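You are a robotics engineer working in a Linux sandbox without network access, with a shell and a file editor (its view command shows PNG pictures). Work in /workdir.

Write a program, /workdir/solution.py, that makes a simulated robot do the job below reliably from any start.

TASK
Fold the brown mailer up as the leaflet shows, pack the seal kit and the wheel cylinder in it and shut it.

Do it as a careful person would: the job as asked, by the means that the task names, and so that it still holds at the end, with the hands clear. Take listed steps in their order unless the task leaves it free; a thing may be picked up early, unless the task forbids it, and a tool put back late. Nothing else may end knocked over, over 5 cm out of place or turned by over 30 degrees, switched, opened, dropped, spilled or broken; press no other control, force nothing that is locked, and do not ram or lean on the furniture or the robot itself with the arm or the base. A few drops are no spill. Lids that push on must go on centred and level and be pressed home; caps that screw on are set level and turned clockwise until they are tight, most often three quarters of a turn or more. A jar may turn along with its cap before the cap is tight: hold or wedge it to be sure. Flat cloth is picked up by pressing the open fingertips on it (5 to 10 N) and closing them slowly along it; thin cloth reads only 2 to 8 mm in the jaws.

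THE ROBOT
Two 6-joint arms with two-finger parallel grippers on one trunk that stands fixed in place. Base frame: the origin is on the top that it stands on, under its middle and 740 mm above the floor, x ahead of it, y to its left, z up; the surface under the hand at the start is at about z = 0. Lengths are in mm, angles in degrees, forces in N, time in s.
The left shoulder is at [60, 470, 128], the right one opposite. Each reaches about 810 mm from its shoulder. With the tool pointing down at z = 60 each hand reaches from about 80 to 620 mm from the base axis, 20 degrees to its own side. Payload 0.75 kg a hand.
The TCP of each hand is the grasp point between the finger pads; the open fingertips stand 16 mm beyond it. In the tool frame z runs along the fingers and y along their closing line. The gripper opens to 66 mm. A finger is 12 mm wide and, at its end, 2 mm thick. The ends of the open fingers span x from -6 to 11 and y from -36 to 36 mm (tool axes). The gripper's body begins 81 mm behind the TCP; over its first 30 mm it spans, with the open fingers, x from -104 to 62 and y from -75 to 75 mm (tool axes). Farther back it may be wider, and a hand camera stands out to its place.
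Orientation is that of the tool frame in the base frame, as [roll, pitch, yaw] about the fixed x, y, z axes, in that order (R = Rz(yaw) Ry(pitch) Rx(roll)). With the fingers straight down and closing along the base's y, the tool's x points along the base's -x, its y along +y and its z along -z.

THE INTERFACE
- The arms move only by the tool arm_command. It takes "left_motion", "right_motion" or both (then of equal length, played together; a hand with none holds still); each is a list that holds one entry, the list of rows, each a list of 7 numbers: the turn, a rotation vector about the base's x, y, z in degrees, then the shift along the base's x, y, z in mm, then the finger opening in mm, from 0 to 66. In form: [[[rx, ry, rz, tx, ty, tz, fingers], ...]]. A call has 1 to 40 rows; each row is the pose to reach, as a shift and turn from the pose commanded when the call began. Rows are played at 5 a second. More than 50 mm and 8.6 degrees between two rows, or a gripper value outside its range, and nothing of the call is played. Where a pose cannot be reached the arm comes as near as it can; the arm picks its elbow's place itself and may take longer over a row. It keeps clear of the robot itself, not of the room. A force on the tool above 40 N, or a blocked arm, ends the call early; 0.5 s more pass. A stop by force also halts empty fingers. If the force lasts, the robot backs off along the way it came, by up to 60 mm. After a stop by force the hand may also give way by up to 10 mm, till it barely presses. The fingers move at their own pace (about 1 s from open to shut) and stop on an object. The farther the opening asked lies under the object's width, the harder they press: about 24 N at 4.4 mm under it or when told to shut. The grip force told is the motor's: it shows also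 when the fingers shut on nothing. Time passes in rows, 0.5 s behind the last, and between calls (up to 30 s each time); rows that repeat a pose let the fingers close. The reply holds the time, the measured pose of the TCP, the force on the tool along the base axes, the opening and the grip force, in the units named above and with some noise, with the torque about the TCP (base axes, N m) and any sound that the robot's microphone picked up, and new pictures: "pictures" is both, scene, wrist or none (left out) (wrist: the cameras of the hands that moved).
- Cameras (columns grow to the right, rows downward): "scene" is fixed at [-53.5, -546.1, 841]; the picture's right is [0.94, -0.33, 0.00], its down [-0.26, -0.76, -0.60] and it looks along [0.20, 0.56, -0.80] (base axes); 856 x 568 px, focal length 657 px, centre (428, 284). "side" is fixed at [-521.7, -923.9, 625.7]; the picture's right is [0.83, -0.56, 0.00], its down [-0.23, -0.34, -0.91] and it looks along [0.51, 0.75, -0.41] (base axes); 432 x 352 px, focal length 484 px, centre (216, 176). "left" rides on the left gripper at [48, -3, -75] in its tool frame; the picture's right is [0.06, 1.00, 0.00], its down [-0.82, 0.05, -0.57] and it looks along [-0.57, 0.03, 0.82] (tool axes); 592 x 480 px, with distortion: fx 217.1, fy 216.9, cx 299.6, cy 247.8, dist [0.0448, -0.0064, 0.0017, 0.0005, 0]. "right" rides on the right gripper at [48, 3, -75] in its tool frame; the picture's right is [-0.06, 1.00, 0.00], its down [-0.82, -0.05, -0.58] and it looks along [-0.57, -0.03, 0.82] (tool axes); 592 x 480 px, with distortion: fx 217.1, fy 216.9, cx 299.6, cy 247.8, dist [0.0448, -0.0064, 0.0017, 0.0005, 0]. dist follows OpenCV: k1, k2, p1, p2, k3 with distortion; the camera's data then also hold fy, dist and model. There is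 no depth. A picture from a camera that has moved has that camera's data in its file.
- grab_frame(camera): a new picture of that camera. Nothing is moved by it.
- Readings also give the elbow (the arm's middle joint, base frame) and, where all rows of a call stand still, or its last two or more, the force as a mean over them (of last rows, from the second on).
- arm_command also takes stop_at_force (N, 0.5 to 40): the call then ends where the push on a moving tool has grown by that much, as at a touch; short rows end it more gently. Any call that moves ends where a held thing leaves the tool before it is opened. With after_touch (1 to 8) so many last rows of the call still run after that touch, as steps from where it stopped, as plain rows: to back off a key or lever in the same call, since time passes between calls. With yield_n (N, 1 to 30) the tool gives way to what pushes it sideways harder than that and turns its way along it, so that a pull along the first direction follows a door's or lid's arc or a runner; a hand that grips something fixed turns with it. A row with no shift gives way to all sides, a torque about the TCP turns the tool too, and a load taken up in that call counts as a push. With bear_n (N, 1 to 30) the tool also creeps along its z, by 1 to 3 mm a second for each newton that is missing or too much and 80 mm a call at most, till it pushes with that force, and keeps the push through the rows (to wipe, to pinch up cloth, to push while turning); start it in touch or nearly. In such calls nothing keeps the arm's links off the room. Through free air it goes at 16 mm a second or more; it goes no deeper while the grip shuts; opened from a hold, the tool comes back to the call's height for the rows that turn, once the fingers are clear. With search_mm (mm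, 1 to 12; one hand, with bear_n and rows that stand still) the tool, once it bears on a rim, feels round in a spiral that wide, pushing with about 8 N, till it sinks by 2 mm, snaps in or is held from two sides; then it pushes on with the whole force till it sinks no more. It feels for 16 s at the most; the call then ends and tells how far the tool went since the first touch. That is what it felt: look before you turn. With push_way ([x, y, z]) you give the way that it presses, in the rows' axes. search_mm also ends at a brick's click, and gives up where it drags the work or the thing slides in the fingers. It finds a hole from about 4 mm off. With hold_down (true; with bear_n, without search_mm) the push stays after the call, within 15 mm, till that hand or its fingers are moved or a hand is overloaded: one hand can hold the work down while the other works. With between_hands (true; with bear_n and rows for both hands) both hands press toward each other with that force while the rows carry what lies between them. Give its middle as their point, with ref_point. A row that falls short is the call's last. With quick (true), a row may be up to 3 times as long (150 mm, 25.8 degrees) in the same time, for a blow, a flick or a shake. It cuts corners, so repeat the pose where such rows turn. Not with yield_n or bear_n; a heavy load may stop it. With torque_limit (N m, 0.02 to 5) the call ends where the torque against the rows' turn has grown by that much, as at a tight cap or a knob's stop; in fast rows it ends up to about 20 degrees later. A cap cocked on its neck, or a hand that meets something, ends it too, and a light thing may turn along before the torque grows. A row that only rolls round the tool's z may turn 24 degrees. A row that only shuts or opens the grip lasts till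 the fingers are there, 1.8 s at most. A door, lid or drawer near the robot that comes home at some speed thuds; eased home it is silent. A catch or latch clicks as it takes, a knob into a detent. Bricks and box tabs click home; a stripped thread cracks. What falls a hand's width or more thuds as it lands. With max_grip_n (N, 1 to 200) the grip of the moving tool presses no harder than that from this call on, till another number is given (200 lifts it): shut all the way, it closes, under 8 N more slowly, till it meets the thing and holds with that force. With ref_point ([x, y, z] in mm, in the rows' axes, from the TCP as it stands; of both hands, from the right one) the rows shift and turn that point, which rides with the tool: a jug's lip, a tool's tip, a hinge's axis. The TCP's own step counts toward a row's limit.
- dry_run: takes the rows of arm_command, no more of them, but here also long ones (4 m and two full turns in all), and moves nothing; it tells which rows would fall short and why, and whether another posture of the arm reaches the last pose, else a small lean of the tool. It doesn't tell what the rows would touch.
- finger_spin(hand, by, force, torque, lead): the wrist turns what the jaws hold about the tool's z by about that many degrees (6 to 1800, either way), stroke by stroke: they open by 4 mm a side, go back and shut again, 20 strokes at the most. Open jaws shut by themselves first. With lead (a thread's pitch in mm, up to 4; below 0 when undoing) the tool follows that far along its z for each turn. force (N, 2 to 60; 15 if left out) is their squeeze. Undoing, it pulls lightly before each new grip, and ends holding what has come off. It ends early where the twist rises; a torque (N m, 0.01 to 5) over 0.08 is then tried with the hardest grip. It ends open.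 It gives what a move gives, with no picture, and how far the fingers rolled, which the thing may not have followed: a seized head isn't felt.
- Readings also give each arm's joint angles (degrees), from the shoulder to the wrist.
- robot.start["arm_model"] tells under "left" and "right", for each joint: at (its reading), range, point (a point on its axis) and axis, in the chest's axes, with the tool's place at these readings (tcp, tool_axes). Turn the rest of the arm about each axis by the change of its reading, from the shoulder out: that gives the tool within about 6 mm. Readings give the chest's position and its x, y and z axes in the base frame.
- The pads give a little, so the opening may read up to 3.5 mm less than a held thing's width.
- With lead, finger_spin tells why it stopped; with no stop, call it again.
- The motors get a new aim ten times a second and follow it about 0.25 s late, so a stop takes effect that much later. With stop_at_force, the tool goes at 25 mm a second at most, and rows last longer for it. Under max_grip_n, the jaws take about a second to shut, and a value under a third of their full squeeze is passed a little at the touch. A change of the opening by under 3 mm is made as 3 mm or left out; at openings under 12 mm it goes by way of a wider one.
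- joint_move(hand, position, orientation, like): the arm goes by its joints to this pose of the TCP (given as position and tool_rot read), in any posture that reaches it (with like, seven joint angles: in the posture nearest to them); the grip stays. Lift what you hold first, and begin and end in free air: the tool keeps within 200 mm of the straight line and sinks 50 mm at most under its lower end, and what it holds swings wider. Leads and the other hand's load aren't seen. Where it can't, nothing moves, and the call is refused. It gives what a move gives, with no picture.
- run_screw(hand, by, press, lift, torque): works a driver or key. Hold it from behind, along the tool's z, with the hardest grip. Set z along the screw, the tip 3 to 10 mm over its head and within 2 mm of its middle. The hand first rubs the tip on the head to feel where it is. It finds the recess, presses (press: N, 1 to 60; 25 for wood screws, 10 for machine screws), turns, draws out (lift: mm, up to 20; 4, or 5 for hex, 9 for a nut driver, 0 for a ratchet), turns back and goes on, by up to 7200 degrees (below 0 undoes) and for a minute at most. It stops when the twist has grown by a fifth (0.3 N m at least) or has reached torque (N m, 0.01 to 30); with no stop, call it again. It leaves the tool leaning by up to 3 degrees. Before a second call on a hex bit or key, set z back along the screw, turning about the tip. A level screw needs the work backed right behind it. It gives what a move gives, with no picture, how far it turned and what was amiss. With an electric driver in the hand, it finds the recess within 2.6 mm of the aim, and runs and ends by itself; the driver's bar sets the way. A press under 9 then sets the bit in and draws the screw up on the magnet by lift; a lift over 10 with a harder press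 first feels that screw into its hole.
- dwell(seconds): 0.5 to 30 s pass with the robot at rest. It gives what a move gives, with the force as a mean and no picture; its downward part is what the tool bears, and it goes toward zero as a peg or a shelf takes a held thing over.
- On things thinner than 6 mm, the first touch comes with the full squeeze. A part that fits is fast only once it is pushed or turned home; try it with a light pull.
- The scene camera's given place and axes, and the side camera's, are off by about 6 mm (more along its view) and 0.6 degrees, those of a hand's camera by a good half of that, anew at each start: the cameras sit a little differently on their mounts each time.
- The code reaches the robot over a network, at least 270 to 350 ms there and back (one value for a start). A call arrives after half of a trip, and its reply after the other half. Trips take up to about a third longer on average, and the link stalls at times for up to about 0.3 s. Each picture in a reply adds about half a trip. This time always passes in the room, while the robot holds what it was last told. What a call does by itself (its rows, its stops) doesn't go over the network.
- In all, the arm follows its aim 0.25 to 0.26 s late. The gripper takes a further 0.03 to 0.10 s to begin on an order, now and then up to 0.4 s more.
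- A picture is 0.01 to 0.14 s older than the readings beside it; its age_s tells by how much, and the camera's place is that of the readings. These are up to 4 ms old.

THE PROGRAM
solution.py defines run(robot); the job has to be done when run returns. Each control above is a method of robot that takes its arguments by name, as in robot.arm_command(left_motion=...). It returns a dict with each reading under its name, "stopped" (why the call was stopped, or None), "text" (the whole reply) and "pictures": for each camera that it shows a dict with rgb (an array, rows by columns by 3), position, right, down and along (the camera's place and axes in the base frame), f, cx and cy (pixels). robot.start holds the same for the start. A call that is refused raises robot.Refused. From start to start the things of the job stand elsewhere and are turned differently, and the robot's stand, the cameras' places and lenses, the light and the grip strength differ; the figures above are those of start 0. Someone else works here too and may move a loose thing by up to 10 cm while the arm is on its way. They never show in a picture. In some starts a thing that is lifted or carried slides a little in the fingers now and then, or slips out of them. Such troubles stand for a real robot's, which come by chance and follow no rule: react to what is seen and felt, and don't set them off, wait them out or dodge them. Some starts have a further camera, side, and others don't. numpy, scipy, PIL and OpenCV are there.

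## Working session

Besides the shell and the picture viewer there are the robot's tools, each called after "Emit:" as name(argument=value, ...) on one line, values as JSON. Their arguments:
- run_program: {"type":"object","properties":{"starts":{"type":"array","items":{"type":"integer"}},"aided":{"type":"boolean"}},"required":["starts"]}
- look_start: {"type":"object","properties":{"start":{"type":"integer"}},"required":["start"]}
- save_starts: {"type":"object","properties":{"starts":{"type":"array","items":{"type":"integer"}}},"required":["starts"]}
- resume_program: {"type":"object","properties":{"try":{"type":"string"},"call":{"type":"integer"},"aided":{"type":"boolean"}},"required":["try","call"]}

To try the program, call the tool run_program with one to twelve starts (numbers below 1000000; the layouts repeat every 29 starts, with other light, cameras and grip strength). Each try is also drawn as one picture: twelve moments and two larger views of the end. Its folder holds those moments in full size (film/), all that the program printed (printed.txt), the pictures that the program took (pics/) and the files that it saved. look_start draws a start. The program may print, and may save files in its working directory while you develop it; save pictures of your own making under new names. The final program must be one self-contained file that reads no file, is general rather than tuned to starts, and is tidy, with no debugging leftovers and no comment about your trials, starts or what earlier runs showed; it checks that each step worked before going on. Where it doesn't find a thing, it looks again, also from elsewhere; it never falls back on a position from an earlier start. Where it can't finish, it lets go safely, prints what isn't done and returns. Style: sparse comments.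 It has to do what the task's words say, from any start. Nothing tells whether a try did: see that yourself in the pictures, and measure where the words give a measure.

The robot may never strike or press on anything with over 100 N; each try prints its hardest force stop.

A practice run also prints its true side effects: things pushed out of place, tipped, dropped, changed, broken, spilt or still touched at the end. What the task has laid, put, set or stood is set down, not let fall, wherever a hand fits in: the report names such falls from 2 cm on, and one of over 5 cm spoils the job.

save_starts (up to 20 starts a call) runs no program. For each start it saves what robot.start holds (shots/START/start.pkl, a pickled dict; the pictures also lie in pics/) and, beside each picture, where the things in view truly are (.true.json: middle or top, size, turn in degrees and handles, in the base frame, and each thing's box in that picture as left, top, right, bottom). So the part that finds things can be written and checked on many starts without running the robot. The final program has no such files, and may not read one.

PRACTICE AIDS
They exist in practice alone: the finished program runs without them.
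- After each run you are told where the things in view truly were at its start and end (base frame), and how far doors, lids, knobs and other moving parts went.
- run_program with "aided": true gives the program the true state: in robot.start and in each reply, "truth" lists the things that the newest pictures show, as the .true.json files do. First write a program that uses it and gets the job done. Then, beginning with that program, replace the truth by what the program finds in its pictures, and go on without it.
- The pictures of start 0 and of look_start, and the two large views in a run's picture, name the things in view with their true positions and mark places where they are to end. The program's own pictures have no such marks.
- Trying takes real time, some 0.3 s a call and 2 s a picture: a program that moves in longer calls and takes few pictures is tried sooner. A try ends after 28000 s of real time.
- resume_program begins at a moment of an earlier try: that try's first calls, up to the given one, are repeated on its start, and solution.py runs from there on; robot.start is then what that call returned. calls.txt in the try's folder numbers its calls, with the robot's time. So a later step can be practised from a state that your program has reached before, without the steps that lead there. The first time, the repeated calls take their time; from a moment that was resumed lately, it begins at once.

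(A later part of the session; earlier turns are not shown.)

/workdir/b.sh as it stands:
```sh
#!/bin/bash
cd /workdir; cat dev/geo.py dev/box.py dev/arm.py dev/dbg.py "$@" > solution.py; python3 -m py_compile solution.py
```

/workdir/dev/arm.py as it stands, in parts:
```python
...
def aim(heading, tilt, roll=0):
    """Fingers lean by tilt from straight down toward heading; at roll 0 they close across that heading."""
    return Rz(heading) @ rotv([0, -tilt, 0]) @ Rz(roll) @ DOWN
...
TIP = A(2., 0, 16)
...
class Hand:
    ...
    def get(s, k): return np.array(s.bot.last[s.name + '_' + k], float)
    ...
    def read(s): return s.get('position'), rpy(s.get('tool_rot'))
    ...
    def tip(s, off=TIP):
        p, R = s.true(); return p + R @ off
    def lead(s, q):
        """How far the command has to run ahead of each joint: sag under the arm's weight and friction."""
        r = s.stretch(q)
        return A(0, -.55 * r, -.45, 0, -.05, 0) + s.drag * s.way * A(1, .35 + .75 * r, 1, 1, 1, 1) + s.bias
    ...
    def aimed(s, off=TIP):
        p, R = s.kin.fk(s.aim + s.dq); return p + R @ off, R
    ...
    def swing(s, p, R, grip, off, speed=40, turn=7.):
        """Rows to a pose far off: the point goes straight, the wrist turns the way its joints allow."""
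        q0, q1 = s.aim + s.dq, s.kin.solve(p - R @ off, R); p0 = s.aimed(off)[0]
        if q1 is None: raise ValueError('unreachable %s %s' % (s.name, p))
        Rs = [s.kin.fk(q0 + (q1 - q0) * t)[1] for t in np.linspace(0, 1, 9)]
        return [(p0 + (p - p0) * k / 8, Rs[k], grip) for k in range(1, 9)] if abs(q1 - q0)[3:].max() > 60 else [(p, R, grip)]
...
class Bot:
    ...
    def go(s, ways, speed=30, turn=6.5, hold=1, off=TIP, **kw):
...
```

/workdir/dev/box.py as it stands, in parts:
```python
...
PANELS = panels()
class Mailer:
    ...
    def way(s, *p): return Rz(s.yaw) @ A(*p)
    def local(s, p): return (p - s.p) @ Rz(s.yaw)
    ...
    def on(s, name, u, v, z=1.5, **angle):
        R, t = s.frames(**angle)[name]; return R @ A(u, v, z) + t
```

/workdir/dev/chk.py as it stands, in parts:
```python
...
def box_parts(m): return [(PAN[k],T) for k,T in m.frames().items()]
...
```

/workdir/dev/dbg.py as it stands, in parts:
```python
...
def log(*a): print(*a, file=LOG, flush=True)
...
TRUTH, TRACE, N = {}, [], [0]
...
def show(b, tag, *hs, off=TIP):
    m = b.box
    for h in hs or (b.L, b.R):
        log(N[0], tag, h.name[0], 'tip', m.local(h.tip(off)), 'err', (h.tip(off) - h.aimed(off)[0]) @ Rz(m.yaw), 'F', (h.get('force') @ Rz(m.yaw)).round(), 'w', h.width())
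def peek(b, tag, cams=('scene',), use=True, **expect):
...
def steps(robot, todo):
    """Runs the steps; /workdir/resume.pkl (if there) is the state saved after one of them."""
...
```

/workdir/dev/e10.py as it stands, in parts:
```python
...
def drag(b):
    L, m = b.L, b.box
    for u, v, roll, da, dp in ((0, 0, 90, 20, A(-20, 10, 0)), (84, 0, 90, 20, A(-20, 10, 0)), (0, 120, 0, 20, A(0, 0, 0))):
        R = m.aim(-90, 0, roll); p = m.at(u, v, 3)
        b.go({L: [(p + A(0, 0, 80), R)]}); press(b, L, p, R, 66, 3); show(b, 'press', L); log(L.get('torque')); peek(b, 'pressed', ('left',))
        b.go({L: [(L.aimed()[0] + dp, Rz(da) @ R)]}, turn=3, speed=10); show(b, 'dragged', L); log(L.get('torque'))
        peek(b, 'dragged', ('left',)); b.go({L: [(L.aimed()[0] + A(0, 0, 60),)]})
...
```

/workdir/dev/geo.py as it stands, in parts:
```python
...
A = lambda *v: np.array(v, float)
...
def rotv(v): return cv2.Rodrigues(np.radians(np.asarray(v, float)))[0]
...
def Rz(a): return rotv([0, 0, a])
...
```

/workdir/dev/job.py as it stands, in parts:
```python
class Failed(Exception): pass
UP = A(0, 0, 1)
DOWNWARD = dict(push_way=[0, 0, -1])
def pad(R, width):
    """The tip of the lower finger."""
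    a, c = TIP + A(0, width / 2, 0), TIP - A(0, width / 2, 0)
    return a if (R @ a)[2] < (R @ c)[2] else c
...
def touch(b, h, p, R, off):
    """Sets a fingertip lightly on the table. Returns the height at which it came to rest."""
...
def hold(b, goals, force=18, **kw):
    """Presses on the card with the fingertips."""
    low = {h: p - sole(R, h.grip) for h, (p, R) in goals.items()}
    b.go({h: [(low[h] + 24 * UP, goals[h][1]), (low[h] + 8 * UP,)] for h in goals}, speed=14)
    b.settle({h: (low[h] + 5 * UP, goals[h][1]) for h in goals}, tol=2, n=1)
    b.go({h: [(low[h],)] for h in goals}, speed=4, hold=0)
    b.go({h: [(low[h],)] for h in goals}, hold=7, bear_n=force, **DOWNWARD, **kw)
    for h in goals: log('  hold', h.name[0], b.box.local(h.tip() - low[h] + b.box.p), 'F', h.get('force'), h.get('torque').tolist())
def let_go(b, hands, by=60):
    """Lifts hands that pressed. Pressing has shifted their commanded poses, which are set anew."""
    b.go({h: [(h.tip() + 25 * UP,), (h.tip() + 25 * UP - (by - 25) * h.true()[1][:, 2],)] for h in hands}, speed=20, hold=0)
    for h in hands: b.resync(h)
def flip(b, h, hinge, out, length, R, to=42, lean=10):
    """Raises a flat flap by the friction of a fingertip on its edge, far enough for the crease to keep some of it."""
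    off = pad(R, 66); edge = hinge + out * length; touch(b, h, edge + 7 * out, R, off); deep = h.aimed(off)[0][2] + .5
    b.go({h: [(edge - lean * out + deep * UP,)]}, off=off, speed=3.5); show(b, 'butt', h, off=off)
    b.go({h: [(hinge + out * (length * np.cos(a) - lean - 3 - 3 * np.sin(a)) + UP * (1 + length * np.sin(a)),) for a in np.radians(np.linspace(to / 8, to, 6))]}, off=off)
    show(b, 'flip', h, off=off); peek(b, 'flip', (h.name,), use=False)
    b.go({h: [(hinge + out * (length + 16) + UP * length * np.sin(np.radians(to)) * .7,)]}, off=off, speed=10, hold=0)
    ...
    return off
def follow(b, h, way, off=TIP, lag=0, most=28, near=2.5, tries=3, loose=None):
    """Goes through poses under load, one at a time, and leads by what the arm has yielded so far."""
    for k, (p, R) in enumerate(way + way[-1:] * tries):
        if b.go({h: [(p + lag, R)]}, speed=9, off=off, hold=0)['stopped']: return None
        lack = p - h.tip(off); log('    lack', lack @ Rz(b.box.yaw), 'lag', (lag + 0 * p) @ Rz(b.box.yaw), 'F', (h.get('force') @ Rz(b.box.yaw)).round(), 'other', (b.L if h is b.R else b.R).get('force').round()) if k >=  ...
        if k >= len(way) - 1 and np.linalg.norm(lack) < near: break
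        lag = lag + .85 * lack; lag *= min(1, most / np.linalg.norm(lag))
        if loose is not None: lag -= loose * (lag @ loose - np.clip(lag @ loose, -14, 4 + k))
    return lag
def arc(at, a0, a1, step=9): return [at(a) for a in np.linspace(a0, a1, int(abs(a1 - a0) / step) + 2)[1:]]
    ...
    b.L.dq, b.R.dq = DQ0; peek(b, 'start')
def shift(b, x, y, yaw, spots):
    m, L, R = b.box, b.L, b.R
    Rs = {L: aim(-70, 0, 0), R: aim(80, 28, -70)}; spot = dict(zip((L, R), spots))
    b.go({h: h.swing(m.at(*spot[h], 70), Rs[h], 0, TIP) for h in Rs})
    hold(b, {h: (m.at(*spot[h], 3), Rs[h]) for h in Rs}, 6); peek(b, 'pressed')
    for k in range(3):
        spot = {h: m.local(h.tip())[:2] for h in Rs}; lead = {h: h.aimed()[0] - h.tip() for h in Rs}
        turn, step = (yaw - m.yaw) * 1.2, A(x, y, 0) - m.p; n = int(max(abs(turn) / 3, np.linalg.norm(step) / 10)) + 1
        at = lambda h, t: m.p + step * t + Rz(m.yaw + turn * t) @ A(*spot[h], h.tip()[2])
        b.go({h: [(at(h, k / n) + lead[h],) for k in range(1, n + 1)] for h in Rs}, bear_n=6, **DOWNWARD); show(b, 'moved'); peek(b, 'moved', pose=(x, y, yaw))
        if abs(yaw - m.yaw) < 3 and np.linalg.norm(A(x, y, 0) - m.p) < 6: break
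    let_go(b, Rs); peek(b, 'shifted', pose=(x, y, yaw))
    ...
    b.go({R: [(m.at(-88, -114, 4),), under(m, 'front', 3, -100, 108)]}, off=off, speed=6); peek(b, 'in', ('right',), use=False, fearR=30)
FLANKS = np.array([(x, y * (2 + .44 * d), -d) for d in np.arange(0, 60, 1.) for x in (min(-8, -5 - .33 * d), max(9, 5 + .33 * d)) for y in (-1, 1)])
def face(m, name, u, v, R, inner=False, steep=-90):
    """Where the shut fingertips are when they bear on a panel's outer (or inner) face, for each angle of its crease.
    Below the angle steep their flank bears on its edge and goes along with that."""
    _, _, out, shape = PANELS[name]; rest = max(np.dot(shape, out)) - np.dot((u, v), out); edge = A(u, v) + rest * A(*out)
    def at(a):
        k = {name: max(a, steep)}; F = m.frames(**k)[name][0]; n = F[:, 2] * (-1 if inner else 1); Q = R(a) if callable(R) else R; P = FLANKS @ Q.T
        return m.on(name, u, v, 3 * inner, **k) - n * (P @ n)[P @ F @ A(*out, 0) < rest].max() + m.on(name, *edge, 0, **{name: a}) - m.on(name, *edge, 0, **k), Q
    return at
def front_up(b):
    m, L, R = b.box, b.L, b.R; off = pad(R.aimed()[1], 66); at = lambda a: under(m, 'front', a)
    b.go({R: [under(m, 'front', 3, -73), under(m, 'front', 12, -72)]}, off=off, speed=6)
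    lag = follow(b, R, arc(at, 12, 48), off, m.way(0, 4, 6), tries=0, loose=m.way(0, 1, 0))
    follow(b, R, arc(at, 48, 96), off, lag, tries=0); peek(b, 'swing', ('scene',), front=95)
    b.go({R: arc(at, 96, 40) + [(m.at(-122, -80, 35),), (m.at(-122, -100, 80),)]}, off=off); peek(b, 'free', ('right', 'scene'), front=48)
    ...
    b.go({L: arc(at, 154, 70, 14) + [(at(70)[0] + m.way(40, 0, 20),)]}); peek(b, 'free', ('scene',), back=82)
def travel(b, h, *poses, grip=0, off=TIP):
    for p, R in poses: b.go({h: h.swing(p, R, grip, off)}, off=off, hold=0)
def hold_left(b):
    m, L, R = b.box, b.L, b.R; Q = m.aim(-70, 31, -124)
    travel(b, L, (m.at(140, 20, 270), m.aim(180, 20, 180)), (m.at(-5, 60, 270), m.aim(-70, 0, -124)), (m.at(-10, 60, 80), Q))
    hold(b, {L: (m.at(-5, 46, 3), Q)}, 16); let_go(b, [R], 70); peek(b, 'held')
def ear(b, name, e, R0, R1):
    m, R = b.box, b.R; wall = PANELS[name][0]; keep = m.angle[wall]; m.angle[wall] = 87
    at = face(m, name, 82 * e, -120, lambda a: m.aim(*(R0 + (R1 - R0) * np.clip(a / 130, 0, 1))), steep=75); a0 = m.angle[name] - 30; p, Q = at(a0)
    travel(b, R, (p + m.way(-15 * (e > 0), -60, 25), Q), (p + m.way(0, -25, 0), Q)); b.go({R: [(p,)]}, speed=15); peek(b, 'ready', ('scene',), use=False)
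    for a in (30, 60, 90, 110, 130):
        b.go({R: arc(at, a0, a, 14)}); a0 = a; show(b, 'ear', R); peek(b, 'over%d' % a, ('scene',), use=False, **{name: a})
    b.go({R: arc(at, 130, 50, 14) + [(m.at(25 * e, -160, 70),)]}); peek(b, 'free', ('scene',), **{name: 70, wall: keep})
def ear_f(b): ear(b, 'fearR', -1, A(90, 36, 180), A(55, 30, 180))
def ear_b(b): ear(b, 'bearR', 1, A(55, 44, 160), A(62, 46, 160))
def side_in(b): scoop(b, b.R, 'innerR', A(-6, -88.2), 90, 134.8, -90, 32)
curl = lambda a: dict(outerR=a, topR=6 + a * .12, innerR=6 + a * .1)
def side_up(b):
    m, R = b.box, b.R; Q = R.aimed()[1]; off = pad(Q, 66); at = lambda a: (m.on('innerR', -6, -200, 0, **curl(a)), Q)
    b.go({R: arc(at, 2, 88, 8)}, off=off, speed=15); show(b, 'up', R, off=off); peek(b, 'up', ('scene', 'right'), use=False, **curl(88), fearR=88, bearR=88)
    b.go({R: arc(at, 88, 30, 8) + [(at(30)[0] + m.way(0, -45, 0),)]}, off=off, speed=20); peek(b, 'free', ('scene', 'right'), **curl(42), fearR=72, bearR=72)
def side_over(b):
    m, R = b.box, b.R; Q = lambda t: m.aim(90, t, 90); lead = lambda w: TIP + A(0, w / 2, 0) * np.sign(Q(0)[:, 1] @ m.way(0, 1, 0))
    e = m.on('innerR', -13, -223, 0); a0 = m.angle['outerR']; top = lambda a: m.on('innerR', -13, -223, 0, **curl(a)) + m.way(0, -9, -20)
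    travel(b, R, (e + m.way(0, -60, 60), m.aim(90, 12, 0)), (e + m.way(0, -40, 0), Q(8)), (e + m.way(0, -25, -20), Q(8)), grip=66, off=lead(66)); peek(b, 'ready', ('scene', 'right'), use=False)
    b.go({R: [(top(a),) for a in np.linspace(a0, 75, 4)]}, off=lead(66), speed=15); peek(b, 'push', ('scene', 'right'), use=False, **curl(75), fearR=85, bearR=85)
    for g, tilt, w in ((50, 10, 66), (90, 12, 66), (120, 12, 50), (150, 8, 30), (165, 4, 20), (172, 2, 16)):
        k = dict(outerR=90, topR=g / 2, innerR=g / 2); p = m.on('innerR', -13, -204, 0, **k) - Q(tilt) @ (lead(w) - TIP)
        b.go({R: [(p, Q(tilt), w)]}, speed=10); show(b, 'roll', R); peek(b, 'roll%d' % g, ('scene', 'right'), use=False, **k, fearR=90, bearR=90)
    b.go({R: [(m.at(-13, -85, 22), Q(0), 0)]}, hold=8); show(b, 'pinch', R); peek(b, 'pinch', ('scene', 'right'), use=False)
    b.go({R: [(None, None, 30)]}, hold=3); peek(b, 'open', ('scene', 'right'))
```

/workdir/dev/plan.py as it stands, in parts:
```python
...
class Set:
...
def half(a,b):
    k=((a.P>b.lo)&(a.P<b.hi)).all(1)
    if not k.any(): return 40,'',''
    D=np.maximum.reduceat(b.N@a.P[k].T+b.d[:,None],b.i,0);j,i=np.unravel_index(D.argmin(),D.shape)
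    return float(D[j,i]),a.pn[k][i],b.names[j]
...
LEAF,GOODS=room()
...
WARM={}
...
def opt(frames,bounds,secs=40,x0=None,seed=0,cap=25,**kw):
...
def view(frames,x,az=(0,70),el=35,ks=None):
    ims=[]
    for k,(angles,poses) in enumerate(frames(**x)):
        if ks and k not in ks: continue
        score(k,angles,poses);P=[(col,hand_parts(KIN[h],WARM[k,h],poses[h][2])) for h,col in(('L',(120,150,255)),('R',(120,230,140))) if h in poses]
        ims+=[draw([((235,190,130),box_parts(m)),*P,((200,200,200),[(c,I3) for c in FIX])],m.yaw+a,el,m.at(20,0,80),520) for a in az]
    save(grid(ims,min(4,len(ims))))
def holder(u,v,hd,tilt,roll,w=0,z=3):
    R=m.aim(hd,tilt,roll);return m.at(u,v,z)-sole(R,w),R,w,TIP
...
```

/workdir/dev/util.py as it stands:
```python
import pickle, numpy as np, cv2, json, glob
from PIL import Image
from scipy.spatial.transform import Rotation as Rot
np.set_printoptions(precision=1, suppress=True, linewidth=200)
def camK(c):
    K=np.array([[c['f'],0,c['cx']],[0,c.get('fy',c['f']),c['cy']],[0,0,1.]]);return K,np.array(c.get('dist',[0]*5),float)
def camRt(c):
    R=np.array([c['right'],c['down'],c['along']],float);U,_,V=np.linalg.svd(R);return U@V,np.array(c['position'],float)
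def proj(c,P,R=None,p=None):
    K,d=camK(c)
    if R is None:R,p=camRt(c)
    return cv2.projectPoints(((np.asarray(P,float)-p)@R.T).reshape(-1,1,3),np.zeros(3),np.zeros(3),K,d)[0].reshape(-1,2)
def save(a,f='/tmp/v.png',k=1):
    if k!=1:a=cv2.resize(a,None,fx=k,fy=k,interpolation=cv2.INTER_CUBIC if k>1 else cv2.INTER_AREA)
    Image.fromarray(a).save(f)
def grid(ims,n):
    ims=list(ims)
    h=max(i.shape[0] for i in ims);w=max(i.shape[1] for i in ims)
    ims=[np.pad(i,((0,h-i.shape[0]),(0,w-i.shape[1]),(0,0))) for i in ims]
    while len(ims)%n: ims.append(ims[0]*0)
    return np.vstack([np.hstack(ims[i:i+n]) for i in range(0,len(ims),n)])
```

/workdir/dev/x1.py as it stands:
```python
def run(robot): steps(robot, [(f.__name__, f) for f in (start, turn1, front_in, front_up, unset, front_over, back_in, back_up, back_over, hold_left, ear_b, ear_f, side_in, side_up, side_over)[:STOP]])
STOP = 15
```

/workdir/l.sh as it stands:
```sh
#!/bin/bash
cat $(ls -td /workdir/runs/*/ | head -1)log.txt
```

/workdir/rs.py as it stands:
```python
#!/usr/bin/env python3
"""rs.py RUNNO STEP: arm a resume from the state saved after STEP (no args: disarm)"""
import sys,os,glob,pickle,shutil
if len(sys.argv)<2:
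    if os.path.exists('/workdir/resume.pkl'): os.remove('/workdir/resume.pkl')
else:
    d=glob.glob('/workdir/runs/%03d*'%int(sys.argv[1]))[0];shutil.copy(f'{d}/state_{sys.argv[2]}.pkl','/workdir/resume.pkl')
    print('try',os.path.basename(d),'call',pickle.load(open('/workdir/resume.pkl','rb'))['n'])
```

View /tmp/v.png

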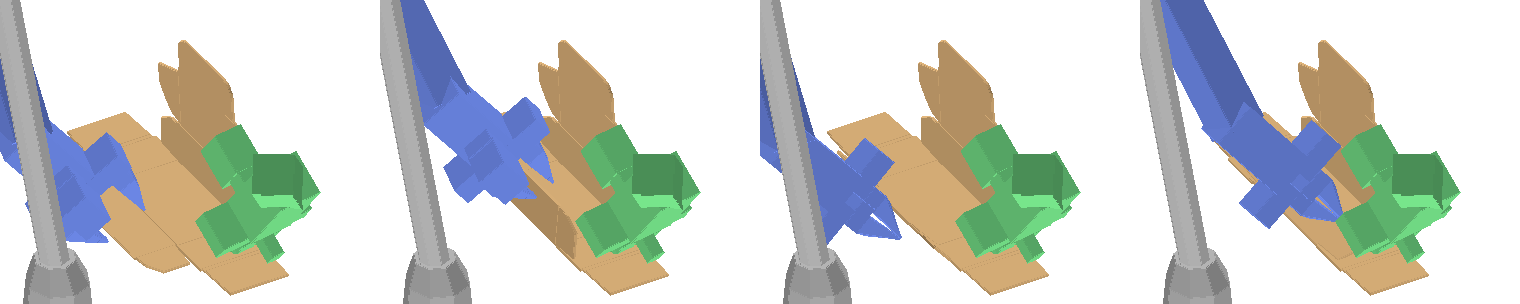

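```bash
cd /workdir && cat > dev/x2.py <<'E'
def study(b):
    m, L, R = b.box, b.L, b.R; Q = m.aim(90, 45, 0); h = L
    b.go({R: R.swing(m.at(-10, -145, 90), Q, 0, TIP)}); hold(b, {R: (m.at(-10, -130, 3), Q)}, 20); peek(b, 'held')
    Q = m.aim(180, 15, -90); off = pad(Q, 66); b.go({h: h.swing(m.at(285, -40, 70), Q, 66, off)}, off=off)
    for rep in range(3):
        for tilt, speed, lean, more in ((15, 3, 8, 0), (15, 8, 8, 0), (15, 20, 8, 0), (15, 4, 7, 5), (8, 4, 8, 0), (24, 4, 8, 0), (30, 4, 8, 0)):
            Q = m.aim(180, tilt, -90); out = m.way(1, 0, 0); edge = m.at(274.2, -40, 0)
            touch(b, h, edge + 7 * out, Q, off); deep = h.aimed(off)[0][2]
            b.go({h: [(edge - lean * out + deep * UP,)]}, off=off, speed=3.5); e0 = (h.tip(off) - h.aimed(off)[0]) @ out; z0 = h.tip(off)[2]
            b.go({h: [(edge - (lean + more) * out + 14 * UP,), (edge - (lean + more + 2) * out + 34 * UP,)]}, off=off, speed=speed); e1 = (h.tip(off) - h.aimed(off)[0]) @ out
            peek(b, 'flip', ('left',), use=False); k = {n: TRUTH.get(n, {}).get('now', 0) for n in ('back', 'lid', 'tuck')}
            log('RES', tilt, speed, lean, more, 'lag %.1f %.1f z0 %.1f' % (e0, e1, z0), 'edge z %.0f' % m.on('tuck', 274.2, -40, 0, **k)[2])
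            b.go({h: [(edge + 16 * out + 25 * UP,)]}, off=off, speed=10, hold=0); peek(b, 'let', ('left',)); log('RES    rest %.1f' % m.on('tuck', 274.2, -40, 0)[2], m.p[:2], m.yaw)
def run(robot): steps(robot, [('front_over', None), ('study', study)])
E
./b.sh dev/job.py dev/x2.py; ./rs.py 40 front_over; OWN=1 ./mock.py 0 2>&1 | cut -c1-150 | tail -3
```

```text
try 040_start0 call 87
mock ok
left [ 19.  -7.  93.  12.  50. 135.] [ 47.  28. 133.  44.  79. 156.] maxstep [4. 5. 6. 5. 5. 4.]
right [  56.   12.   95.   19.   46. -105.] [ 80.  31.  99.  62.  56. 121.] maxstep [1. 1. 1. 1. 2. 7.]
```

Emit:
resume_program(try="040_start0", call=87, aided=true)

```text
start 0: the program ran to its end; ended at 442 s after 209 calls; force stops 0; side effects: parcel right side is still touched; picture: runs/046_start0/film.png
truly, at the start (base frame, mm): brown mailer middle [159.0, 145.0, 2.0], turned -79.0 degrees; seal kit middle [77.0, -302.0, 20.0], turned 164.0 degrees; brown mailer inside top [163.0, 146.0, 3.0], turned -79.0 degrees; wheel cylinder middle [104.0, -210.0, 25.0], turned 164.0 degrees; brown mailer right lid wing middle [341.0, 77.0, 2.0], turned to 0.0 degrees (shut 90.0, open 0.0); brown mailer right back ear middle [260.0, 55.0, 2.0], turned to 0.0 degrees (shut 90.0, open 0.0); brown mailer lid middle [322.0, 176.0, 2.0], turned to -0.0 degrees (shut 90.0, open 0.0); brown mailer tuck flap middle [399.0, 191.0, 2.0], turned to -0.0 degrees (shut 90.0, open 0.0); brown mailer back wall middle [241.0, 161.0, 2.0], turned to -0.0 degrees (shut 90.0, open 0.0); blue shorts middle [345.0, -374.0, 33.0], its own corners (two of the hem, then the upper outer ends) [[337.0, -426.0, 1.0], [454.0, -421.0, 1.0], [468.0, -313.0, 3.0], [319.0, -286.0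, 3.0]], the middle of its top edge [424.0, -358.0, 1.0], 18% lying open; box leaflet middle [577.0, 127.0, 133.0], turned -96.0 degrees; brown mailer right outer wall middle [182.0, 26.0, 2.0], turned to -0.0 degrees (shut 90.0, open 0.0); brown mailer right wall top middle [188.0, -9.0, 2.0], turned to -0.0 degrees (shut 90.0, open 0.0); brown mailer right inner wall middle [195.0, -43.0, 2.0], turned to -0.0 degrees (shut 90.0, open 0.0); brown mailer left lid wing middle [303.0, 275.0, 2.0], turned to 0.0 degrees (shut 90.0, open 0.0); brown mailer left back ear middle [220.0, 266.0, 2.0], turned to 0.0 degrees (shut 90.0, open 0.0)
truly, at the end (base frame, mm): brown mailer middle [125.0, 131.0, 2.0], turned -50.0 degrees; seal kit middle [77.0, -302.0, 20.0], turned 164.0 degrees; brown mailer inside top [128.0, 134.0, 3.0], turned -50.0 degrees; wheel cylinder middle [104.0, -210.0, 25.0], turned 164.0 degrees; brown mailer right outer wall middle [203.0, 39.0, 1.0], turned to -0.0 degrees (shut 90.0, open 0.0); brown mailer right wall top middle [226.0, 11.0, 1.0], turned to 1.0 degrees (shut 90.0, open 0.0); brown mailer right inner wall middle [248.0, -15.0, 2.0], turned to -0.1 degrees (shut 90.0, open 0.0); brown mailer right front ear middle [149.0, 11.0, 32.0], turned to 5.7 degrees (shut 90.0, open 0.0); brown mailer tuck flap middle [312.0, 289.0, 2.0], turned to 1.1 degrees (shut 90.0, open 0.0); brown mailer right back ear middle [257.0, 102.0, 2.0], turned to 0.3 degrees (shut 90.0, open 0.0); brown mailer lid middle [252.0, 238.0, 2.0], turned to -0.3 degrees (shut 90.0, open 0.0); brown mailer right lid wing middle [316.0, 161.0, 2.0], turned to 1.0 degrees (shut 90.0, open 0.0); brown mailer front wall middle [78.0, 91.0, 32.0], turned to 72.2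 degrees (shut 90.0, open 0.0); brown mailer back wall middle [189.0, 185.0, 2.0], turned to 0.2 degrees (shut 90.0, open 0.0); brown mailer left lid wing middle [186.0, 315.0, 2.0], turned to 0.3 degrees (shut 90.0, open 0.0); brown mailer left back ear middle [118.0, 266.0, 2.0], turned to 0.1 degrees (shut 90.0, open 0.0)
truly, parts that move: brown mailer right lid wing turns from 90 (shut) to 0 (open) degrees: 0 at the start, 0 to 1 on the way, 1 at the end; brown mailer right back ear turns from 90 (shut) to 0 (open) degrees: 0 at the start, 0 to 0.4 on the way, 0.3 at the end; brown mailer lid turns from 90 (shut) to 0 (open) degrees: -0 at the start, -0.5 to 6.5 on the way, -0.3 at the end; brown mailer tuck flap turns from 90 (shut) to 0 (open) degrees: -0 at the start, -0 to 2.1 on the way, 1.1 at the end; brown mailer back wall turns from 90 (shut) to 0 (open) degrees: -0 at the start, -0 to 6 on the way, 0.2 at the end; brown mailer right outer wall turns from 90 (shut) to 0 (open) degrees: -0 at the start, -0.1 to 0.8 on the way, -0 at the end; brown mailer right wall top turns from 90 (shut) to 0 (open) degrees: -0 at the start, -0 to 1.1 on the way, 1 at the end; brown mailer right inner wall turns from 90 (shut) to 0 (open) degrees: -0 at the start, -0.1 to -0 on the way, -0.1 at the end
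```

```bash
cd /workdir && ./l.sh | grep -E "RES|>>|FAIL" | paste - - | cut -c1-150
```

```text
RES 15 3 8 0 lag 6.5 1.9 z0 0.5 edge z 2	RES    rest 1.7 [136. 139.] 35.0
RES 15 8 8 0 lag 7.2 6.0 z0 0.4 edge z 39	RES    rest 0.8 [136. 139.] 35.0
RES 15 20 8 0 lag 7.2 6.2 z0 0.3 edge z 36	RES    rest 0.8 [136. 139.] 36.0
RES 15 4 7 5 lag 5.0 8.7 z0 0.4 edge z 38	RES    rest 2.5 [135. 138.] 36.0
RES 8 4 8 0 lag 7.0 5.9 z0 0.3 edge z 39	RES    rest 1.0 [135. 138.] 36.0
RES 24 4 8 0 lag 6.3 4.2 z0 0.7 edge z 41	RES    rest 0.8 [135. 138.] 36.0
RES 30 4 8 0 lag 6.2 4.5 z0 0.5 edge z 37	RES    rest 1.1 [134. 137.] 36.0
RES 15 3 8 0 lag 7.1 5.7 z0 2.0 edge z 38	RES    rest 0.9 [133. 137.] 37.0
RES 15 8 8 0 lag 6.7 5.0 z0 0.5 edge z 39	RES    rest 1.1 [133. 136.] 37.0
RES 15 20 8 0 lag 6.6 5.5 z0 0.3 edge z 37	RES    rest 2.8 [132. 136.] 37.0
RES 15 4 7 5 lag 5.4 8.3 z0 0.4 edge z 38	RES    rest 1.0 [131. 135.] 38.0
RES 8 4 8 0 lag 6.6 5.5 z0 0.5 edge z 38	RES    rest 1.1 [130. 135.] 38.0
RES 24 4 8 0 lag 6.0 4.8 z0 0.7 edge z 37	RES    rest 1.1 [129. 134.] 38.0
RES 30 4 8 0 lag 6.9 -1.7 z0 1.8 edge z 2	RES    rest 1.9 [128. 134.] 39.0
RES 15 3 8 0 lag 6.6 5.3 z0 0.4 edge z 39	RES    rest 1.1 [128. 133.] 39.0
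RES 15 8 8 0 lag 7.0 6.1 z0 0.6 edge z 37	RES    rest 1.1 [128. 133.] 39.0
RES 15 20 8 0 lag 6.6 5.3 z0 0.6 edge z 37	RES    rest 1.1 [127. 133.] 39.0
RES 15 4 7 5 lag 5.7 8.7 z0 0.5 edge z 37	RES    rest 0.8 [126. 132.] 40.0
RES 8 4 8 0 lag 6.2 5.3 z0 0.3 edge z 38	RES    rest 1.1 [125. 131.] 40.0
RES 24 4 8 0 lag 6.9 5.9 z0 1.0 edge z 37	RES    rest 1.1 [125. 131.] 40.0
RES 30 4 8 0 lag 6.4 5.8 z0 0.6 edge z 37	RES    rest 1.1 [125. 131.] 40.0
```

```bash
cd /workdir
cat > /tmp/o8.py <<'E'
exec(open('/workdir/dev/plan.py').read())
m.p,m.yaw=A(262,162,0),3.
W=dict(front=88,back=90,lid=2)
def pre(**k): m.angle.update(dict.fromkeys(PANELS,0.));m.angle.update(W);m.angle.update(k)
def ear(name,e,a,Q,h,r,**k):
    pre();p,Q=face(m,name,(51.5+h)*e,-85-r,Q,steep=75)(a);return dict(W,**{name:a},**k),(p,Q,0,TIP)
def side(u,lean,lead,tilt,w,**k):
    Q=rotv(m.way(0,-lean,0))@m.aim(90,tilt,90);off=TIP+A(0,w/2,0)*np.sign(Q[:,1]@m.way(0,1,0))
    return dict(W,fearR=88,bearR=88,outerR=90,**k),(m.at(u,*lead),Q,w,off)
if sys.argv[1]=='h':
  def F(u,v,hd,tilt,roll,ur,lean):
    L=holder(u,v,hd,tilt,roll)
    fr=[side(ur,lean,(-38,70),12,66,topR=45,innerR=45),side(ur,lean,(-61,27),8,29,topR=75,innerR=75),side(ur,lean,(-79,21),0,11,topR=90,innerR=90)]
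    return [(a,dict(L=L,R=r)) for a,r in fr]
  x=opt(F,dict(u=(-25,15),v=(15,45),hd=(-130,-40),tilt=(15,56),roll=(-180,180),ur=(-15,0),lean=(5,25)),120,skip=('base','fearR','bearR','outerR','topR','innerR'),x0=[-5,45,-80,35,-124,-10,14])
  view(F,x,az=(20,90),ks=[0,2])
else:
  for name,e,other in(('bearR',1,{}),('fearR',-1,dict(bearR=80))):
    def F(h0,h1,t0,t1,roll,h,r):
      return [(a,dict(R=r)) for a,r in [ear(name,e,-35+180*k,m.aim(h0+(h1-h0)*k,t0+(t1-t0)*k,roll),h,r,**other) for k in(0,.25,.5,.75,1)]]
    WARM.clear();x=opt(F,dict(h0=(50,130),h1=(40,130),t0=(25,58),t1=(25,56),roll=(-180,180),h=(26,34),r=(32,38)),70,skip=('base',name))
E
export OMP_NUM_THREADS=1; python3 /tmp/o8.py e > /tmp/b.txt & python3 /tmp/o8.py h > /tmp/a.txt; wait; cat /tmp/a.txt /tmp/b.txt
```

```text
5 u=-23 v=45 hd=-87 tilt=24 roll=-96 ur=-13 lean=15 | 2hh:11(rail/rail) 0Lbox:11(cam/wingL) 1Lbox:11(cam/wingL) 2Lbox:11(cam/wingL) 0Lfbox:14(finger/front) 1Lfbox:14(finger/front)
4 u=-19 v=45 hd=-76 tilt=22 roll=-105 ur=0 lean=24 | 2hh:7(rail/rail) 1hh:10(rail/rail) 0Lbox:11(rail/fearL) 1Lbox:11(rail/fearL) 2Lbox:11(rail/fearL) 0Lwp:15(/)
3 h0=50 h1=40 t0=41 t1=42 roll=180 h=34 r=38 | 1Rbox:8(cam/wingR) 1Rwp:9(/) 0Rbox:9(rail/wingR) 0Rwp:9(/) 4Rbox:11(rail/fearR) 0Rfbox:13(finger/wingR)
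1 h0=56 h1=40 t0=38 t1=35 roll=171 h=27 r=35 | 0Rbox:3(rail/wingR) 1Rbox:8(cam/wingR) 2Rbox:8(cam/wingR) 4Rbox:9(cam/lid) 1Rwp:11(/) 0Rroll:11(/)
13 h0=100 h1=44 t0=26 t1=30 roll=108 h=34 r=32 | 4Rfbox:22(finger/front) 4Rbox:23(cam/wingR) 3Rbox:24(cam/wingR) 3Rfbox:24(finger/front) 2Rwp:25(/) 1Rwp:26(/)
13 h0=95 h1=45 t0=25 t1=29 roll=108 h=33 r=33 | 4Rfbox:21(finger/bearR) 4Rbox:23(cam/wingR) 3Rbox:23(cam/wingR) 3Rfbox:25(finger/front) 1Rwp:26(/) 2Rwp:27(/)
```

```bash
cd /workdir && cat > /tmp/o9.py <<'E'
exec(open('/workdir/dev/plan.py').read())
W=dict(front=88,back=88,lid=1)
def pre(**k): m.angle.update(dict.fromkeys(PANELS,0.));m.angle.update(W);m.angle.update(k)
def ear(name,e,a,Q,h,r,**k):
    pre();p,Q=face(m,name,(51.5+h)*e,-85-r,Q,steep=75)(a);return dict(W,**{name:max(a,-15)},**k),dict(R=(p,Q,0,TIP))
def side(u,lean,lead,tilt,w,**k):
    Q=rotv(m.way(0,-lean,0))@m.aim(90,tilt,90);off=TIP+A(0,w/2,0)*np.sign(Q[:,1]@m.way(0,1,0))
    return dict(W,fearR=88,bearR=88,outerR=90,**k),dict(R=(m.at(u,*lead),Q,w,off),L=holder(-15,45,-87,26,-96))
def F(x,y,yaw,h0,h1,t0,t1,roll):
  m.p,m.yaw=A(x,y,0),yaw;k=dict(W,fearR=80,bearR=80);out=[]
  for t,v in((15,-240),(40,-232)):
    Q=m.aim(90,t,-90);out.append((k,dict(R=(m.at(-6,v,1),Q,66,pad(Q,66)))))
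  out+=[ear('bearR',1,-35+180*k,m.aim(h0+(h1-h0)*k,t0+(t1-t0)*k,roll),31,36) for k in(0,.25,.6,1)]
  out+=[ear('fearR',-1,-35+180*k,m.aim(95-50*k,25+4*k,108),32,33,bearR=80) for k in(0,1)]
  return out+[side(-13,15,(-38,70),12,66,topR=45,innerR=45),side(-13,15,(-79,21),0,11,topR=90,innerR=90)]
_s=score
def score(k,angles,poses,**kw):
  o=_s(k,angles,poses,**kw);o={n:v for n,v in o.items() if n not in('hh','Lbox','Lfbox')}
  if k==0:
    B=Set(box_parts(m));o['bleaf']=(half(B,LEAF)[0]+5,'','');o['bgoods']=(half(B,GOODS)[0]+10,'','')
  return o
x=opt(F,dict(x=(150,290),y=(60,160),yaw=(0,45),h0=(35,70),h1=(30,70),t0=(35,58),t1=(30,56),roll=(140,200) if sys.argv[1]=='0' else (-40,40)),200,seed=1,skip=('base','fearR','bearR','outerR','topR','innerR'),x0=[220,110,25,50,45,44,44,170 if sys.argv[1]=='0' else 0])
E
export OMP_NUM_THREADS=1; python3 /tmp/o9.py 0 > /tmp/a.txt & python3 /tmp/o9.py 1 > /tmp/b.txt; wait; cat /tmp/a.txt /tmp/b.txt
```

```text
6 x=254 y=145 yaw=4 h0=35 h1=30 t0=49 t1=36 roll=172 | 2Rbox:11(rail/wingR) 2Rwp:13(/) 2Rlow:13(/) 3Rbox:13(cam/wingR) 2Rfbox:14(finger/wingR) 8Lwp:14(/)
6 x=255 y=149 yaw=4 h0=35 h1=38 t0=48 t1=39 roll=173 | 2Rbox:10(cam/wingR) 2Rwp:13(/) 2Rfbox:14(finger/wingR) 3Rbox:14(cam/wingR) 8Lroll:14(/) 9Lroll:14(/)
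8 x=158 y=87 yaw=36 h0=57 h1=58 t0=58 t1=56 roll=-18 | 5Rbox:14(block/wingR) 9Rfbox:15(finger/front) 6Rroll:16(/) 1Rleaf:17(block/leaflet) 2Rbox:17(rail/wingR) 5Rwp:18(/)
7 x=260 y=118 yaw=2 h0=36 h1=40 t0=58 t1=48 roll=-13 | 5Rbox:12(block/tuck) 2Rbox:14(rail/wingR) 9Rfbox:15(finger/front) 8Lwp:16(/) 9Lwp:16(/) 1Rgoods:17(rail/goods)
```

```bash
cd /workdir && cp dev/job.py dev/old/job_v1.py && python3 - <<'E'
s=open('dev/job.py').read()
a=s.index("def flip(");e=s.index("def follow(")
s=s[:a]+'''def flip(b, h, hinge, out, length, Q, to, fulcrum, lean=8):
    """Raises a flat flap by the friction of a fingertip on its edge, far enough for the crease to keep some of it.
    Q gives the hand for each tilt. As a fulcrum, the other fingertip keeps the card down behind the crease."""
    R = Q(8 if fulcrum else 15); off = pad(R, 66); edge = hinge + out * length; touch(b, h, edge + 7 * out, R, off)
    b.go({h: [(edge - lean * out + h.aimed(off)[0][2] * UP,)]}, off=off, speed=3.5); show(b, 'butt', h, off=off); way = []
    for a in np.radians(np.linspace(to / 6, to, 6)):
        z = 1 + length * np.sin(a); way.append((hinge + out * (length * np.cos(a) - lean - 5 * np.sin(a)) + z * UP, Q(-np.degrees(np.arcsin((z - 5) / 66))) if fulcrum else R))
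    b.go({h: way}, off=off); show(b, 'flip', h, off=off); peek(b, 'flip', (h.name,), use=False)
    b.go({h: [(way[-1][0] + (lean + 10) * out,), (edge + 16 * out + 30 * UP, Q(15))]}, off=off, speed=10, hold=0)
def scoop(b, h, name, at, heading, length, roll, to=42, fulcrum=False, skew=0, tilt=40):
    """Gets the lower finger under the edge of a flat flap; at is a point of the crease nearest to that edge."""
    m = b.box; Q = lambda t: m.aim(heading + skew, t, roll); off = pad(Q(15), 66); out = lambda: -m.way(*Rz(heading)[:, 0]); flat = at - length * Rz(heading)[:2, 0]
    travel(b, h, (m.at(*flat, 70) + 10 * out(), Q(15)), grip=66, off=off); peek(b, 'before', (h.name,))
    for k in range(5):
        flip(b, h, m.at(*at, 0), out(), length, Q, to, fulcrum); peek(b, 'let', (h.name,), **{name: 10})
        if m.on(name, *flat, 0)[2] > 3.5: break
    else: raise Failed('not raised')
    edge = m.on(name, *flat, 0) * A(1, 1, 0); touch(b, h, edge + 7 * out(), Q(tilt), off)
    b.go({h: [(edge - 17 * out() + h.aimed(off)[0][2] * UP,)]}, off=off, speed=4); show(b, 'under', h, off=off)
    return off
'''+s[e:]
a=s.index("def shift(");e=s.index("FLANKS =")
s=s[:a]+'''def drag(b, x, y, yaw):
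    """Moves the blank with both hands, which press on it already."""
    m, hands = b.box, (b.L, b.R)
    for k in range(4):
        spot = {h: (m.local(h.tip()), Rz(-m.yaw) @ h.aimed()[1], h.aimed()[0] - h.tip()) for h in hands}
        turn, step = (yaw - m.yaw) * 1.1, A(x, y, 0) - m.p; n = int(max(abs(turn) / 3, np.linalg.norm(step) / 10)) + 1
        at = lambda p, R, lead, t: (m.p + step * t + Rz(m.yaw + turn * t) @ p + lead, Rz(m.yaw + turn * t * b.along) @ R)
        b.go({h: [at(*spot[h], k / n) for k in range(1, n + 1)] for h in hands}, bear_n=8, **DOWNWARD); show(b, 'moved'); peek(b, 'moved', pose=(x, y, yaw))
        if abs(yaw - m.yaw) < 2.5 and np.linalg.norm(A(x, y, 0) - m.p) < 6: break
def turn1(b):
    m, L, R = b.box, b.L, b.R; b.along = 0
    goals = {L: (m.at(90, 70, 3), aim(-70, 0, 0)), R: (m.at(0, -145, 3), aim(100, 42, 0))}
    b.go({h: h.swing(p + 70 * UP, Q, 0, TIP) for h, (p, Q) in goals.items()}); hold(b, goals, 6); peek(b, 'pressed')
    drag(b, 125, 210, 53); let_go(b, goals); peek(b, 'shifted', pose=(125, 210, 53))
'''+s[e:]
a=s.index("def front_up(")
s=s[:a]+'''def travel(b, h, *poses, grip=0, off=TIP):
    for p, R in poses: b.go({h: h.swing(p, R, grip, off)}, off=off, hold=0)
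def blend(m, a0, a1, R0, R1): return lambda a: m.aim(*(A(*R0) + (A(*R1) - R0) * np.clip((a - a0) / (a1 - a0), 0, 1)))
def crease(b, h, name, at, a0, to=174):
    follow(b, h, arc(at, a0, to), tries=2); peek(b, 'deep', use=False, **{name: to}); b.go({h: arc(at, to, 75, 12)})
def hold_outer(b, u, tilt=45):
    m, R = b.box, b.R; Q = m.aim(85 if u < 0 else 97, tilt, 0)
    travel(b, R, (m.at(u, -155, 70), Q)); hold(b, {R: (m.at(u, -141, 3), Q)}, 18); peek(b, 'held')
def back_in(b): hold_outer(b, -8); scoop(b, b.L, 'tuck', A(216.1, -40), 180, 58.1, -90, 30, True)
chain = lambda a: dict(back=a, lid=a * .2, tuck=12)
def back_up(b):
    m, L = b.box, b.L; Q = L.aimed()[1]; off = pad(Q, 66); at = lambda a: (m.on('tuck', 254, -40, 0, **chain(a)), Q)
    b.go({L: arc(at, 2, 58, 6)}, off=off, speed=15); peek(b, 'up', use=False, **chain(58))
    b.go({L: arc(at, 58, 22, 6) + [(at(20)[0] + m.way(45, 0, 0),)]}, off=off, speed=20); peek(b, 'free', back=27, lid=1, tuck=10)
def back_over(b):
    m, L = b.box, b.L; Q = m.aim(180, 48, 180); edge = m.on('tuck', 274.2, -40, 0); top = lambda a: m.on('tuck', 274.2, -40, 0, **chain(a)) + m.way(-2, 0, -28)
    travel(b, L, (edge + m.way(25, 0, -28), Q))
    b.go({L: [(edge + m.way(-2, 0, -28),)] + [(top(a),) for a in np.linspace(m.angle['back'] + 3, 62, 5)]}, speed=15); peek(b, 'up', use=False, **chain(62))
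    at = face(m, 'back', 104, -68, blend(m, 110, 170, (180, 48, 180), (180, 32, 180))); b.go({L: [at(66)]}, speed=12); peek(b, 'down', use=False, back=66, lid=8, tuck=10)
    crease(b, L, 'back', at, 66); b.go({L: [(at(75)[0] + m.way(40, 0, 20),)]}); peek(b, 'free', back=92, lid=1)
def turn2(b):
    m, L, R = b.box, b.L, b.R; Q = m.aim(-87, 25, -96); b.along = 1
    travel(b, L, (m.at(150, 20, 280), m.aim(180, 20, 180)), (m.at(-25, 60, 290), m.aim(-87, 0, -96)), (m.at(-22, 60, 80), Q))
    hold(b, {L: (m.at(-22, 50, 3), Q)}, 8); peek(b, 'pressed'); drag(b, 264, 155, 3); let_go(b, [L, R]); peek(b, 'shifted')
def front_in(b): hold_outer(b, 6); scoop(b, b.L, 'front', A(-51.5, -38), 0, 65.1, -90, 36, skew=-18)
def front_up(b):
    m, L = b.box, b.L; Q = L.aimed()[1]; off = pad(Q, 66); at = lambda a: (m.on('front', -100, -38, -5 * min(a / 45, 1), front=a), Q)
    follow(b, L, arc(at, 5, 92), off, tries=0); peek(b, 'up', use=False, front=90)
    b.go({L: arc(at, 92, 40) + [(at(40)[0] + m.way(-30, 10, 5),), (at(40)[0] + m.way(-30, 10, 40),)]}, off=off); peek(b, 'free', front=48)
def front_over(b):
    m, L = b.box, b.L; at = face(m, 'front', -104, -68, blend(m, 60, 170, (-32, 42, -160), (-26, 30, -160))); a0 = m.angle['front'] - 12; p, Q = at(a0)
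    travel(b, L, (p + m.way(-15, 15, 50), Q), (p + m.way(-15, 5, 0), Q)); b.go({L: [(p,)]}, speed=12); peek(b, 'ready', use=False)
    crease(b, L, 'front', at, a0); b.go({L: [(at(75)[0] + m.way(-20, 10, 60),)]}); peek(b, 'free', front=90)
def hold_left(b):
    m, L, R = b.box, b.L, b.R; Q = m.aim(-87, 25, -96)
    travel(b, L, (m.at(-60, 20, 130), Q), (m.at(-15, 70, 100), Q)); hold(b, {L: (m.at(-15, 45, 3), Q)}, 16); let_go(b, [R], 70); peek(b, 'held')
def ear(b, name, e, R0, R1, to=148):
    m, R = b.box, b.R; wall = PANELS[name][0]; keep = m.angle[wall]; m.angle[wall] = 87
    at = face(m, name, 83 * e, -120, blend(m, -35, 145, R0, R1), steep=75); a0 = m.angle[name] - 25; p, Q = at(a0)
    travel(b, R, (p + m.way(-15 * (e > 0), -60, 25), Q), (p + m.way(0, -25, 0), Q)); b.go({R: [(p,)]}, speed=15); peek(b, 'ready', use=False)
    follow(b, R, arc(at, a0, to, 16), tries=1, most=10); peek(b, 'over', use=False, **{name: to - 5})
    b.go({R: [(p - 4 * UP, Q) for p, Q in arc(at, to, 60, 14)] + [(m.at(20 * e - 10, -150, 50),)]}); peek(b, 'free', **{name: 78, wall: keep})
def ear_b(b): ear(b, 'bearR', 1, (38, 47, 173), (35, 38, 173))
def ear_f(b): ear(b, 'fearR', -1, (95, 25, 108), (45, 29, 108))
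def side_in(b): scoop(b, b.R, 'innerR', A(-6, -88.2), 90, 134.8, -90, 24)
curl = lambda a: dict(outerR=a, topR=6 + a * .12, innerR=6 + a * .1)
def side_up(b):
    m, R = b.box, b.R; Q = R.aimed()[1]; off = pad(Q, 66); at = lambda a: (m.on('innerR', -6, -200, 0, **curl(a)), Q)
    b.go({R: arc(at, 2, 76, 8)}, off=off, speed=15); peek(b, 'up', use=False, **curl(76), fearR=82, bearR=82)
    b.go({R: arc(at, 76, 25, 8) + [(at(25)[0] + m.way(0, -45, 0),)]}, off=off, speed=20); peek(b, 'free', **curl(36))
def side_over(b):
    m, R = b.box, b.R; Q = lambda t: rotv(m.way(0, -15, 0)) @ m.aim(90, t, 90); lead = lambda w: TIP + A(0, w / 2, 0) * np.sign(Q(0)[:, 1] @ m.way(0, 1, 0))
    e = m.on('innerR', -10, -223, 0); a0 = m.angle['outerR']; top = lambda a: m.on('innerR', -10, -223, 0, **curl(a)) + m.way(0, -9, -20)
    travel(b, R, (e + m.way(0, -60, 60), m.aim(90, 12, 0)), (e + m.way(0, -40, 0), Q(8)), (e + m.way(0, -25, -20), Q(8)), grip=66, off=lead(66)); peek(b, 'ready', use=False)
    b.go({R: [(top(a),) for a in np.linspace(a0, 75, 4)]}, off=lead(66), speed=15); peek(b, 'push', use=False, **curl(75), fearR=85, bearR=85)
    for outer, g, tilt, w in ((84, 50, 10, 66), (86, 90, 12, 66), (90, 120, 12, 50), (90, 150, 8, 30), (90, 165, 4, 20), (90, 172, 2, 16)):
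        k = dict(outerR=outer, topR=g / 2, innerR=g / 2); p = m.on('innerR', -10, -204, 0, **k) - Q(tilt) @ (lead(w) - TIP)
        b.go({R: [(p, Q(tilt), w)]}, speed=10); peek(b, 'roll%d' % g, ('right',), use=False, **k, fearR=90, bearR=90)
    b.go({R: [(m.at(-10, -85, 22), Q(0), 0)]}, hold=8); show(b, 'pinch', R); peek(b, 'pinch', ('scene', 'right'), use=False)
    b.go({R: [(None, None, 30)]}, hold=3); peek(b, 'open', ('scene', 'right'))
'''
open('dev/job.py','w').write(s)
open('dev/x1.py','w').write('''def run(robot): steps(robot, [(f.__name__, f) for f in (start, turn1, back_in, back_up, back_over, turn2, front_in, front_up, front_over, hold_left, ear_b, ear_f, side_in, side_up, side_over)[:STOP]])
STOP = 15
''')
E
./rs.py; ./b.sh dev/job.py dev/x1.py && ./mock.py 0 2>&1 | grep -v ' $' | cut -c1-150 | uniq -f1
```

```text
pressed rwp:12(/) rroom:3(cam/goods) lbox:9(finger/back) rbox:4(finger/topR)
moved rroom:4(cam/goods) lbox:9(finger/back) rbox:5(finger/outerR)
held rbox:4(finger/outerR)
FAIL ValueError('unreachable left [315.2 395.9  16. ] [ 31.   -5.2 139.3 -13.4  45.6 175. ]') [('back_in', 405, "def back_in(b): hold_outer(b, -8); sc
left [  4. -34.  62.   0.  44. -16.] [ 68.  23. 157.  20.  95. 152.] maxstep [3. 4. 6. 2. 6. 4.]
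right [ 42.   5.  51.   2.  22. -94.] [ 67.  55. 115.  73.  87.  36.] maxstep [3. 4. 7. 4. 7. 8.]
```

```bash
cd /workdir && sed -i "s/180, 58.1, -90, 30, True/180, 58.1, 90, 30, True/" dev/job.py; ./b.sh dev/job.py dev/x1.py && ./mock.py 0 2>&1 | grep -v ' $' | cut -c1-170 | uniq -f1
```

```text
pressed rwp:12(/) rroom:3(cam/goods) lbox:9(finger/back) rbox:4(finger/topR)
moved rroom:4(cam/goods) lbox:9(finger/back) rbox:5(finger/outerR)
held rbox:4(finger/outerR)
flip lbox:5(finger/lid) rbox:4(finger/outerR)
let rbox:4(finger/outerR)
up lroom:-8(block/leaflet) lbox:8(finger/tuck) rbox:4(finger/outerR)
free rbox:4(finger/outerR)
up lway:-1(tip/tuck) lroom:-6(block/leaflet) lbox:4(finger/tuck) rbox:4(finger/outerR)
down lbox:4(cam/lid) rbox:4(finger/outerR)
deep hh:23(rail/rail) lbox:11(finger/back) rbox:4(finger/outerR)
free rbox:4(finger/outerR)
pressed lway:7(cam/wingL) lbox:8(cam/wingL) rbox:4(finger/outerR)
moved lwp:7(/) rwp:5(/) rroom:-3(cam/goods) lbox:-0(cam/wingL) rbox:4(finger/topR)
shifted rwp:6(/) rroom:11(cam/goods) lbox:-1(cam/wingL)
held rroom:5(cam/goods) lbox:-1(cam/wingL) rbox:4(finger/outerR)
before lway:2(cam/wingL) rbox:4(finger/outerR)
flip rbox:4(finger/outerR)
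up lfix:19(block/polefoot) rbox:4(finger/outerR)
free rbox:4(finger/outerR)
ready lfix:20(block/polefoot) rbox:4(finger/outerR)
deep hh:19(rail/block) rbox:4(finger/outerR)
free hh:17(rail/block) rbox:4(finger/outerR)
held lway:-4(rail/tuck) rroom:11(cam/goods) lbox:-11(rail/lid)
ready rway:12(block/innerR) rwp:10(/) rlow:11(block/table) rroom:-18(block/goods) lbox:-3(rail/wingL) rbox:1(finger/bearR)
over hh:12(block/rail) rroom:-1(block/goods) lbox:-3(rail/wingL) rbox:5(finger/bearR)
free hh:20(block/rail) rroom:10(block/board) lbox:-11(rail/lid)
ready lbox:-11(rail/lid)
over hh:12(block/rail) lbox:-11(rail/lid) rbox:5(finger/front)
free hh:20(block/rail) lbox:-11(rail/lid)
before lbox:-11(rail/lid)
up rroom:-8(rail/goods) lbox:-11(rail/lid) rbox:6(finger/tuck)
free lbox:-11(rail/lid)
ready rway:2(tip/innerR) lbox:-11(rail/lid) rbox:11(finger/innerR)
push lbox:-11(rail/lid) rbox:-1(finger/innerR)
roll50 lbox:-11(rail/lid) rbox:2(finger/innerR)
roll90 hh:13(block/finger) lbox:-11(rail/lid) rbox:7(finger/innerR)
roll120 hh:3(block/rail) lbox:-11(rail/lid) rbox:4(finger/innerR)
roll150 hh:3(block/rail) lbox:-11(rail/lid) rbox:1(finger/innerR)
roll165 hh:2(block/rail) lbox:-11(rail/lid) rbox:-1(finger/front)
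roll172 hh:2(block/rail) lbox:-11(rail/lid) rbox:-2(finger/front)
pinch hh:3(block/rail) lbox:-11(rail/lid) rbox:-7(finger/innerR)
open lbox:-11(rail/lid) rbox:-3(finger/front)
mock ok
left [ -14.  -34.   62.  -54.   17. -175.] [108.  23. 157.  64. 114.  74.] maxstep [13.  7.  9. 15.  7. 21.]
right [  42.   -1.   51.  -78.   15. -144.] [ 75.  55. 116.  88.  87.  60.] maxstep [ 3.  6.  7. 17.  7. 17.]
```

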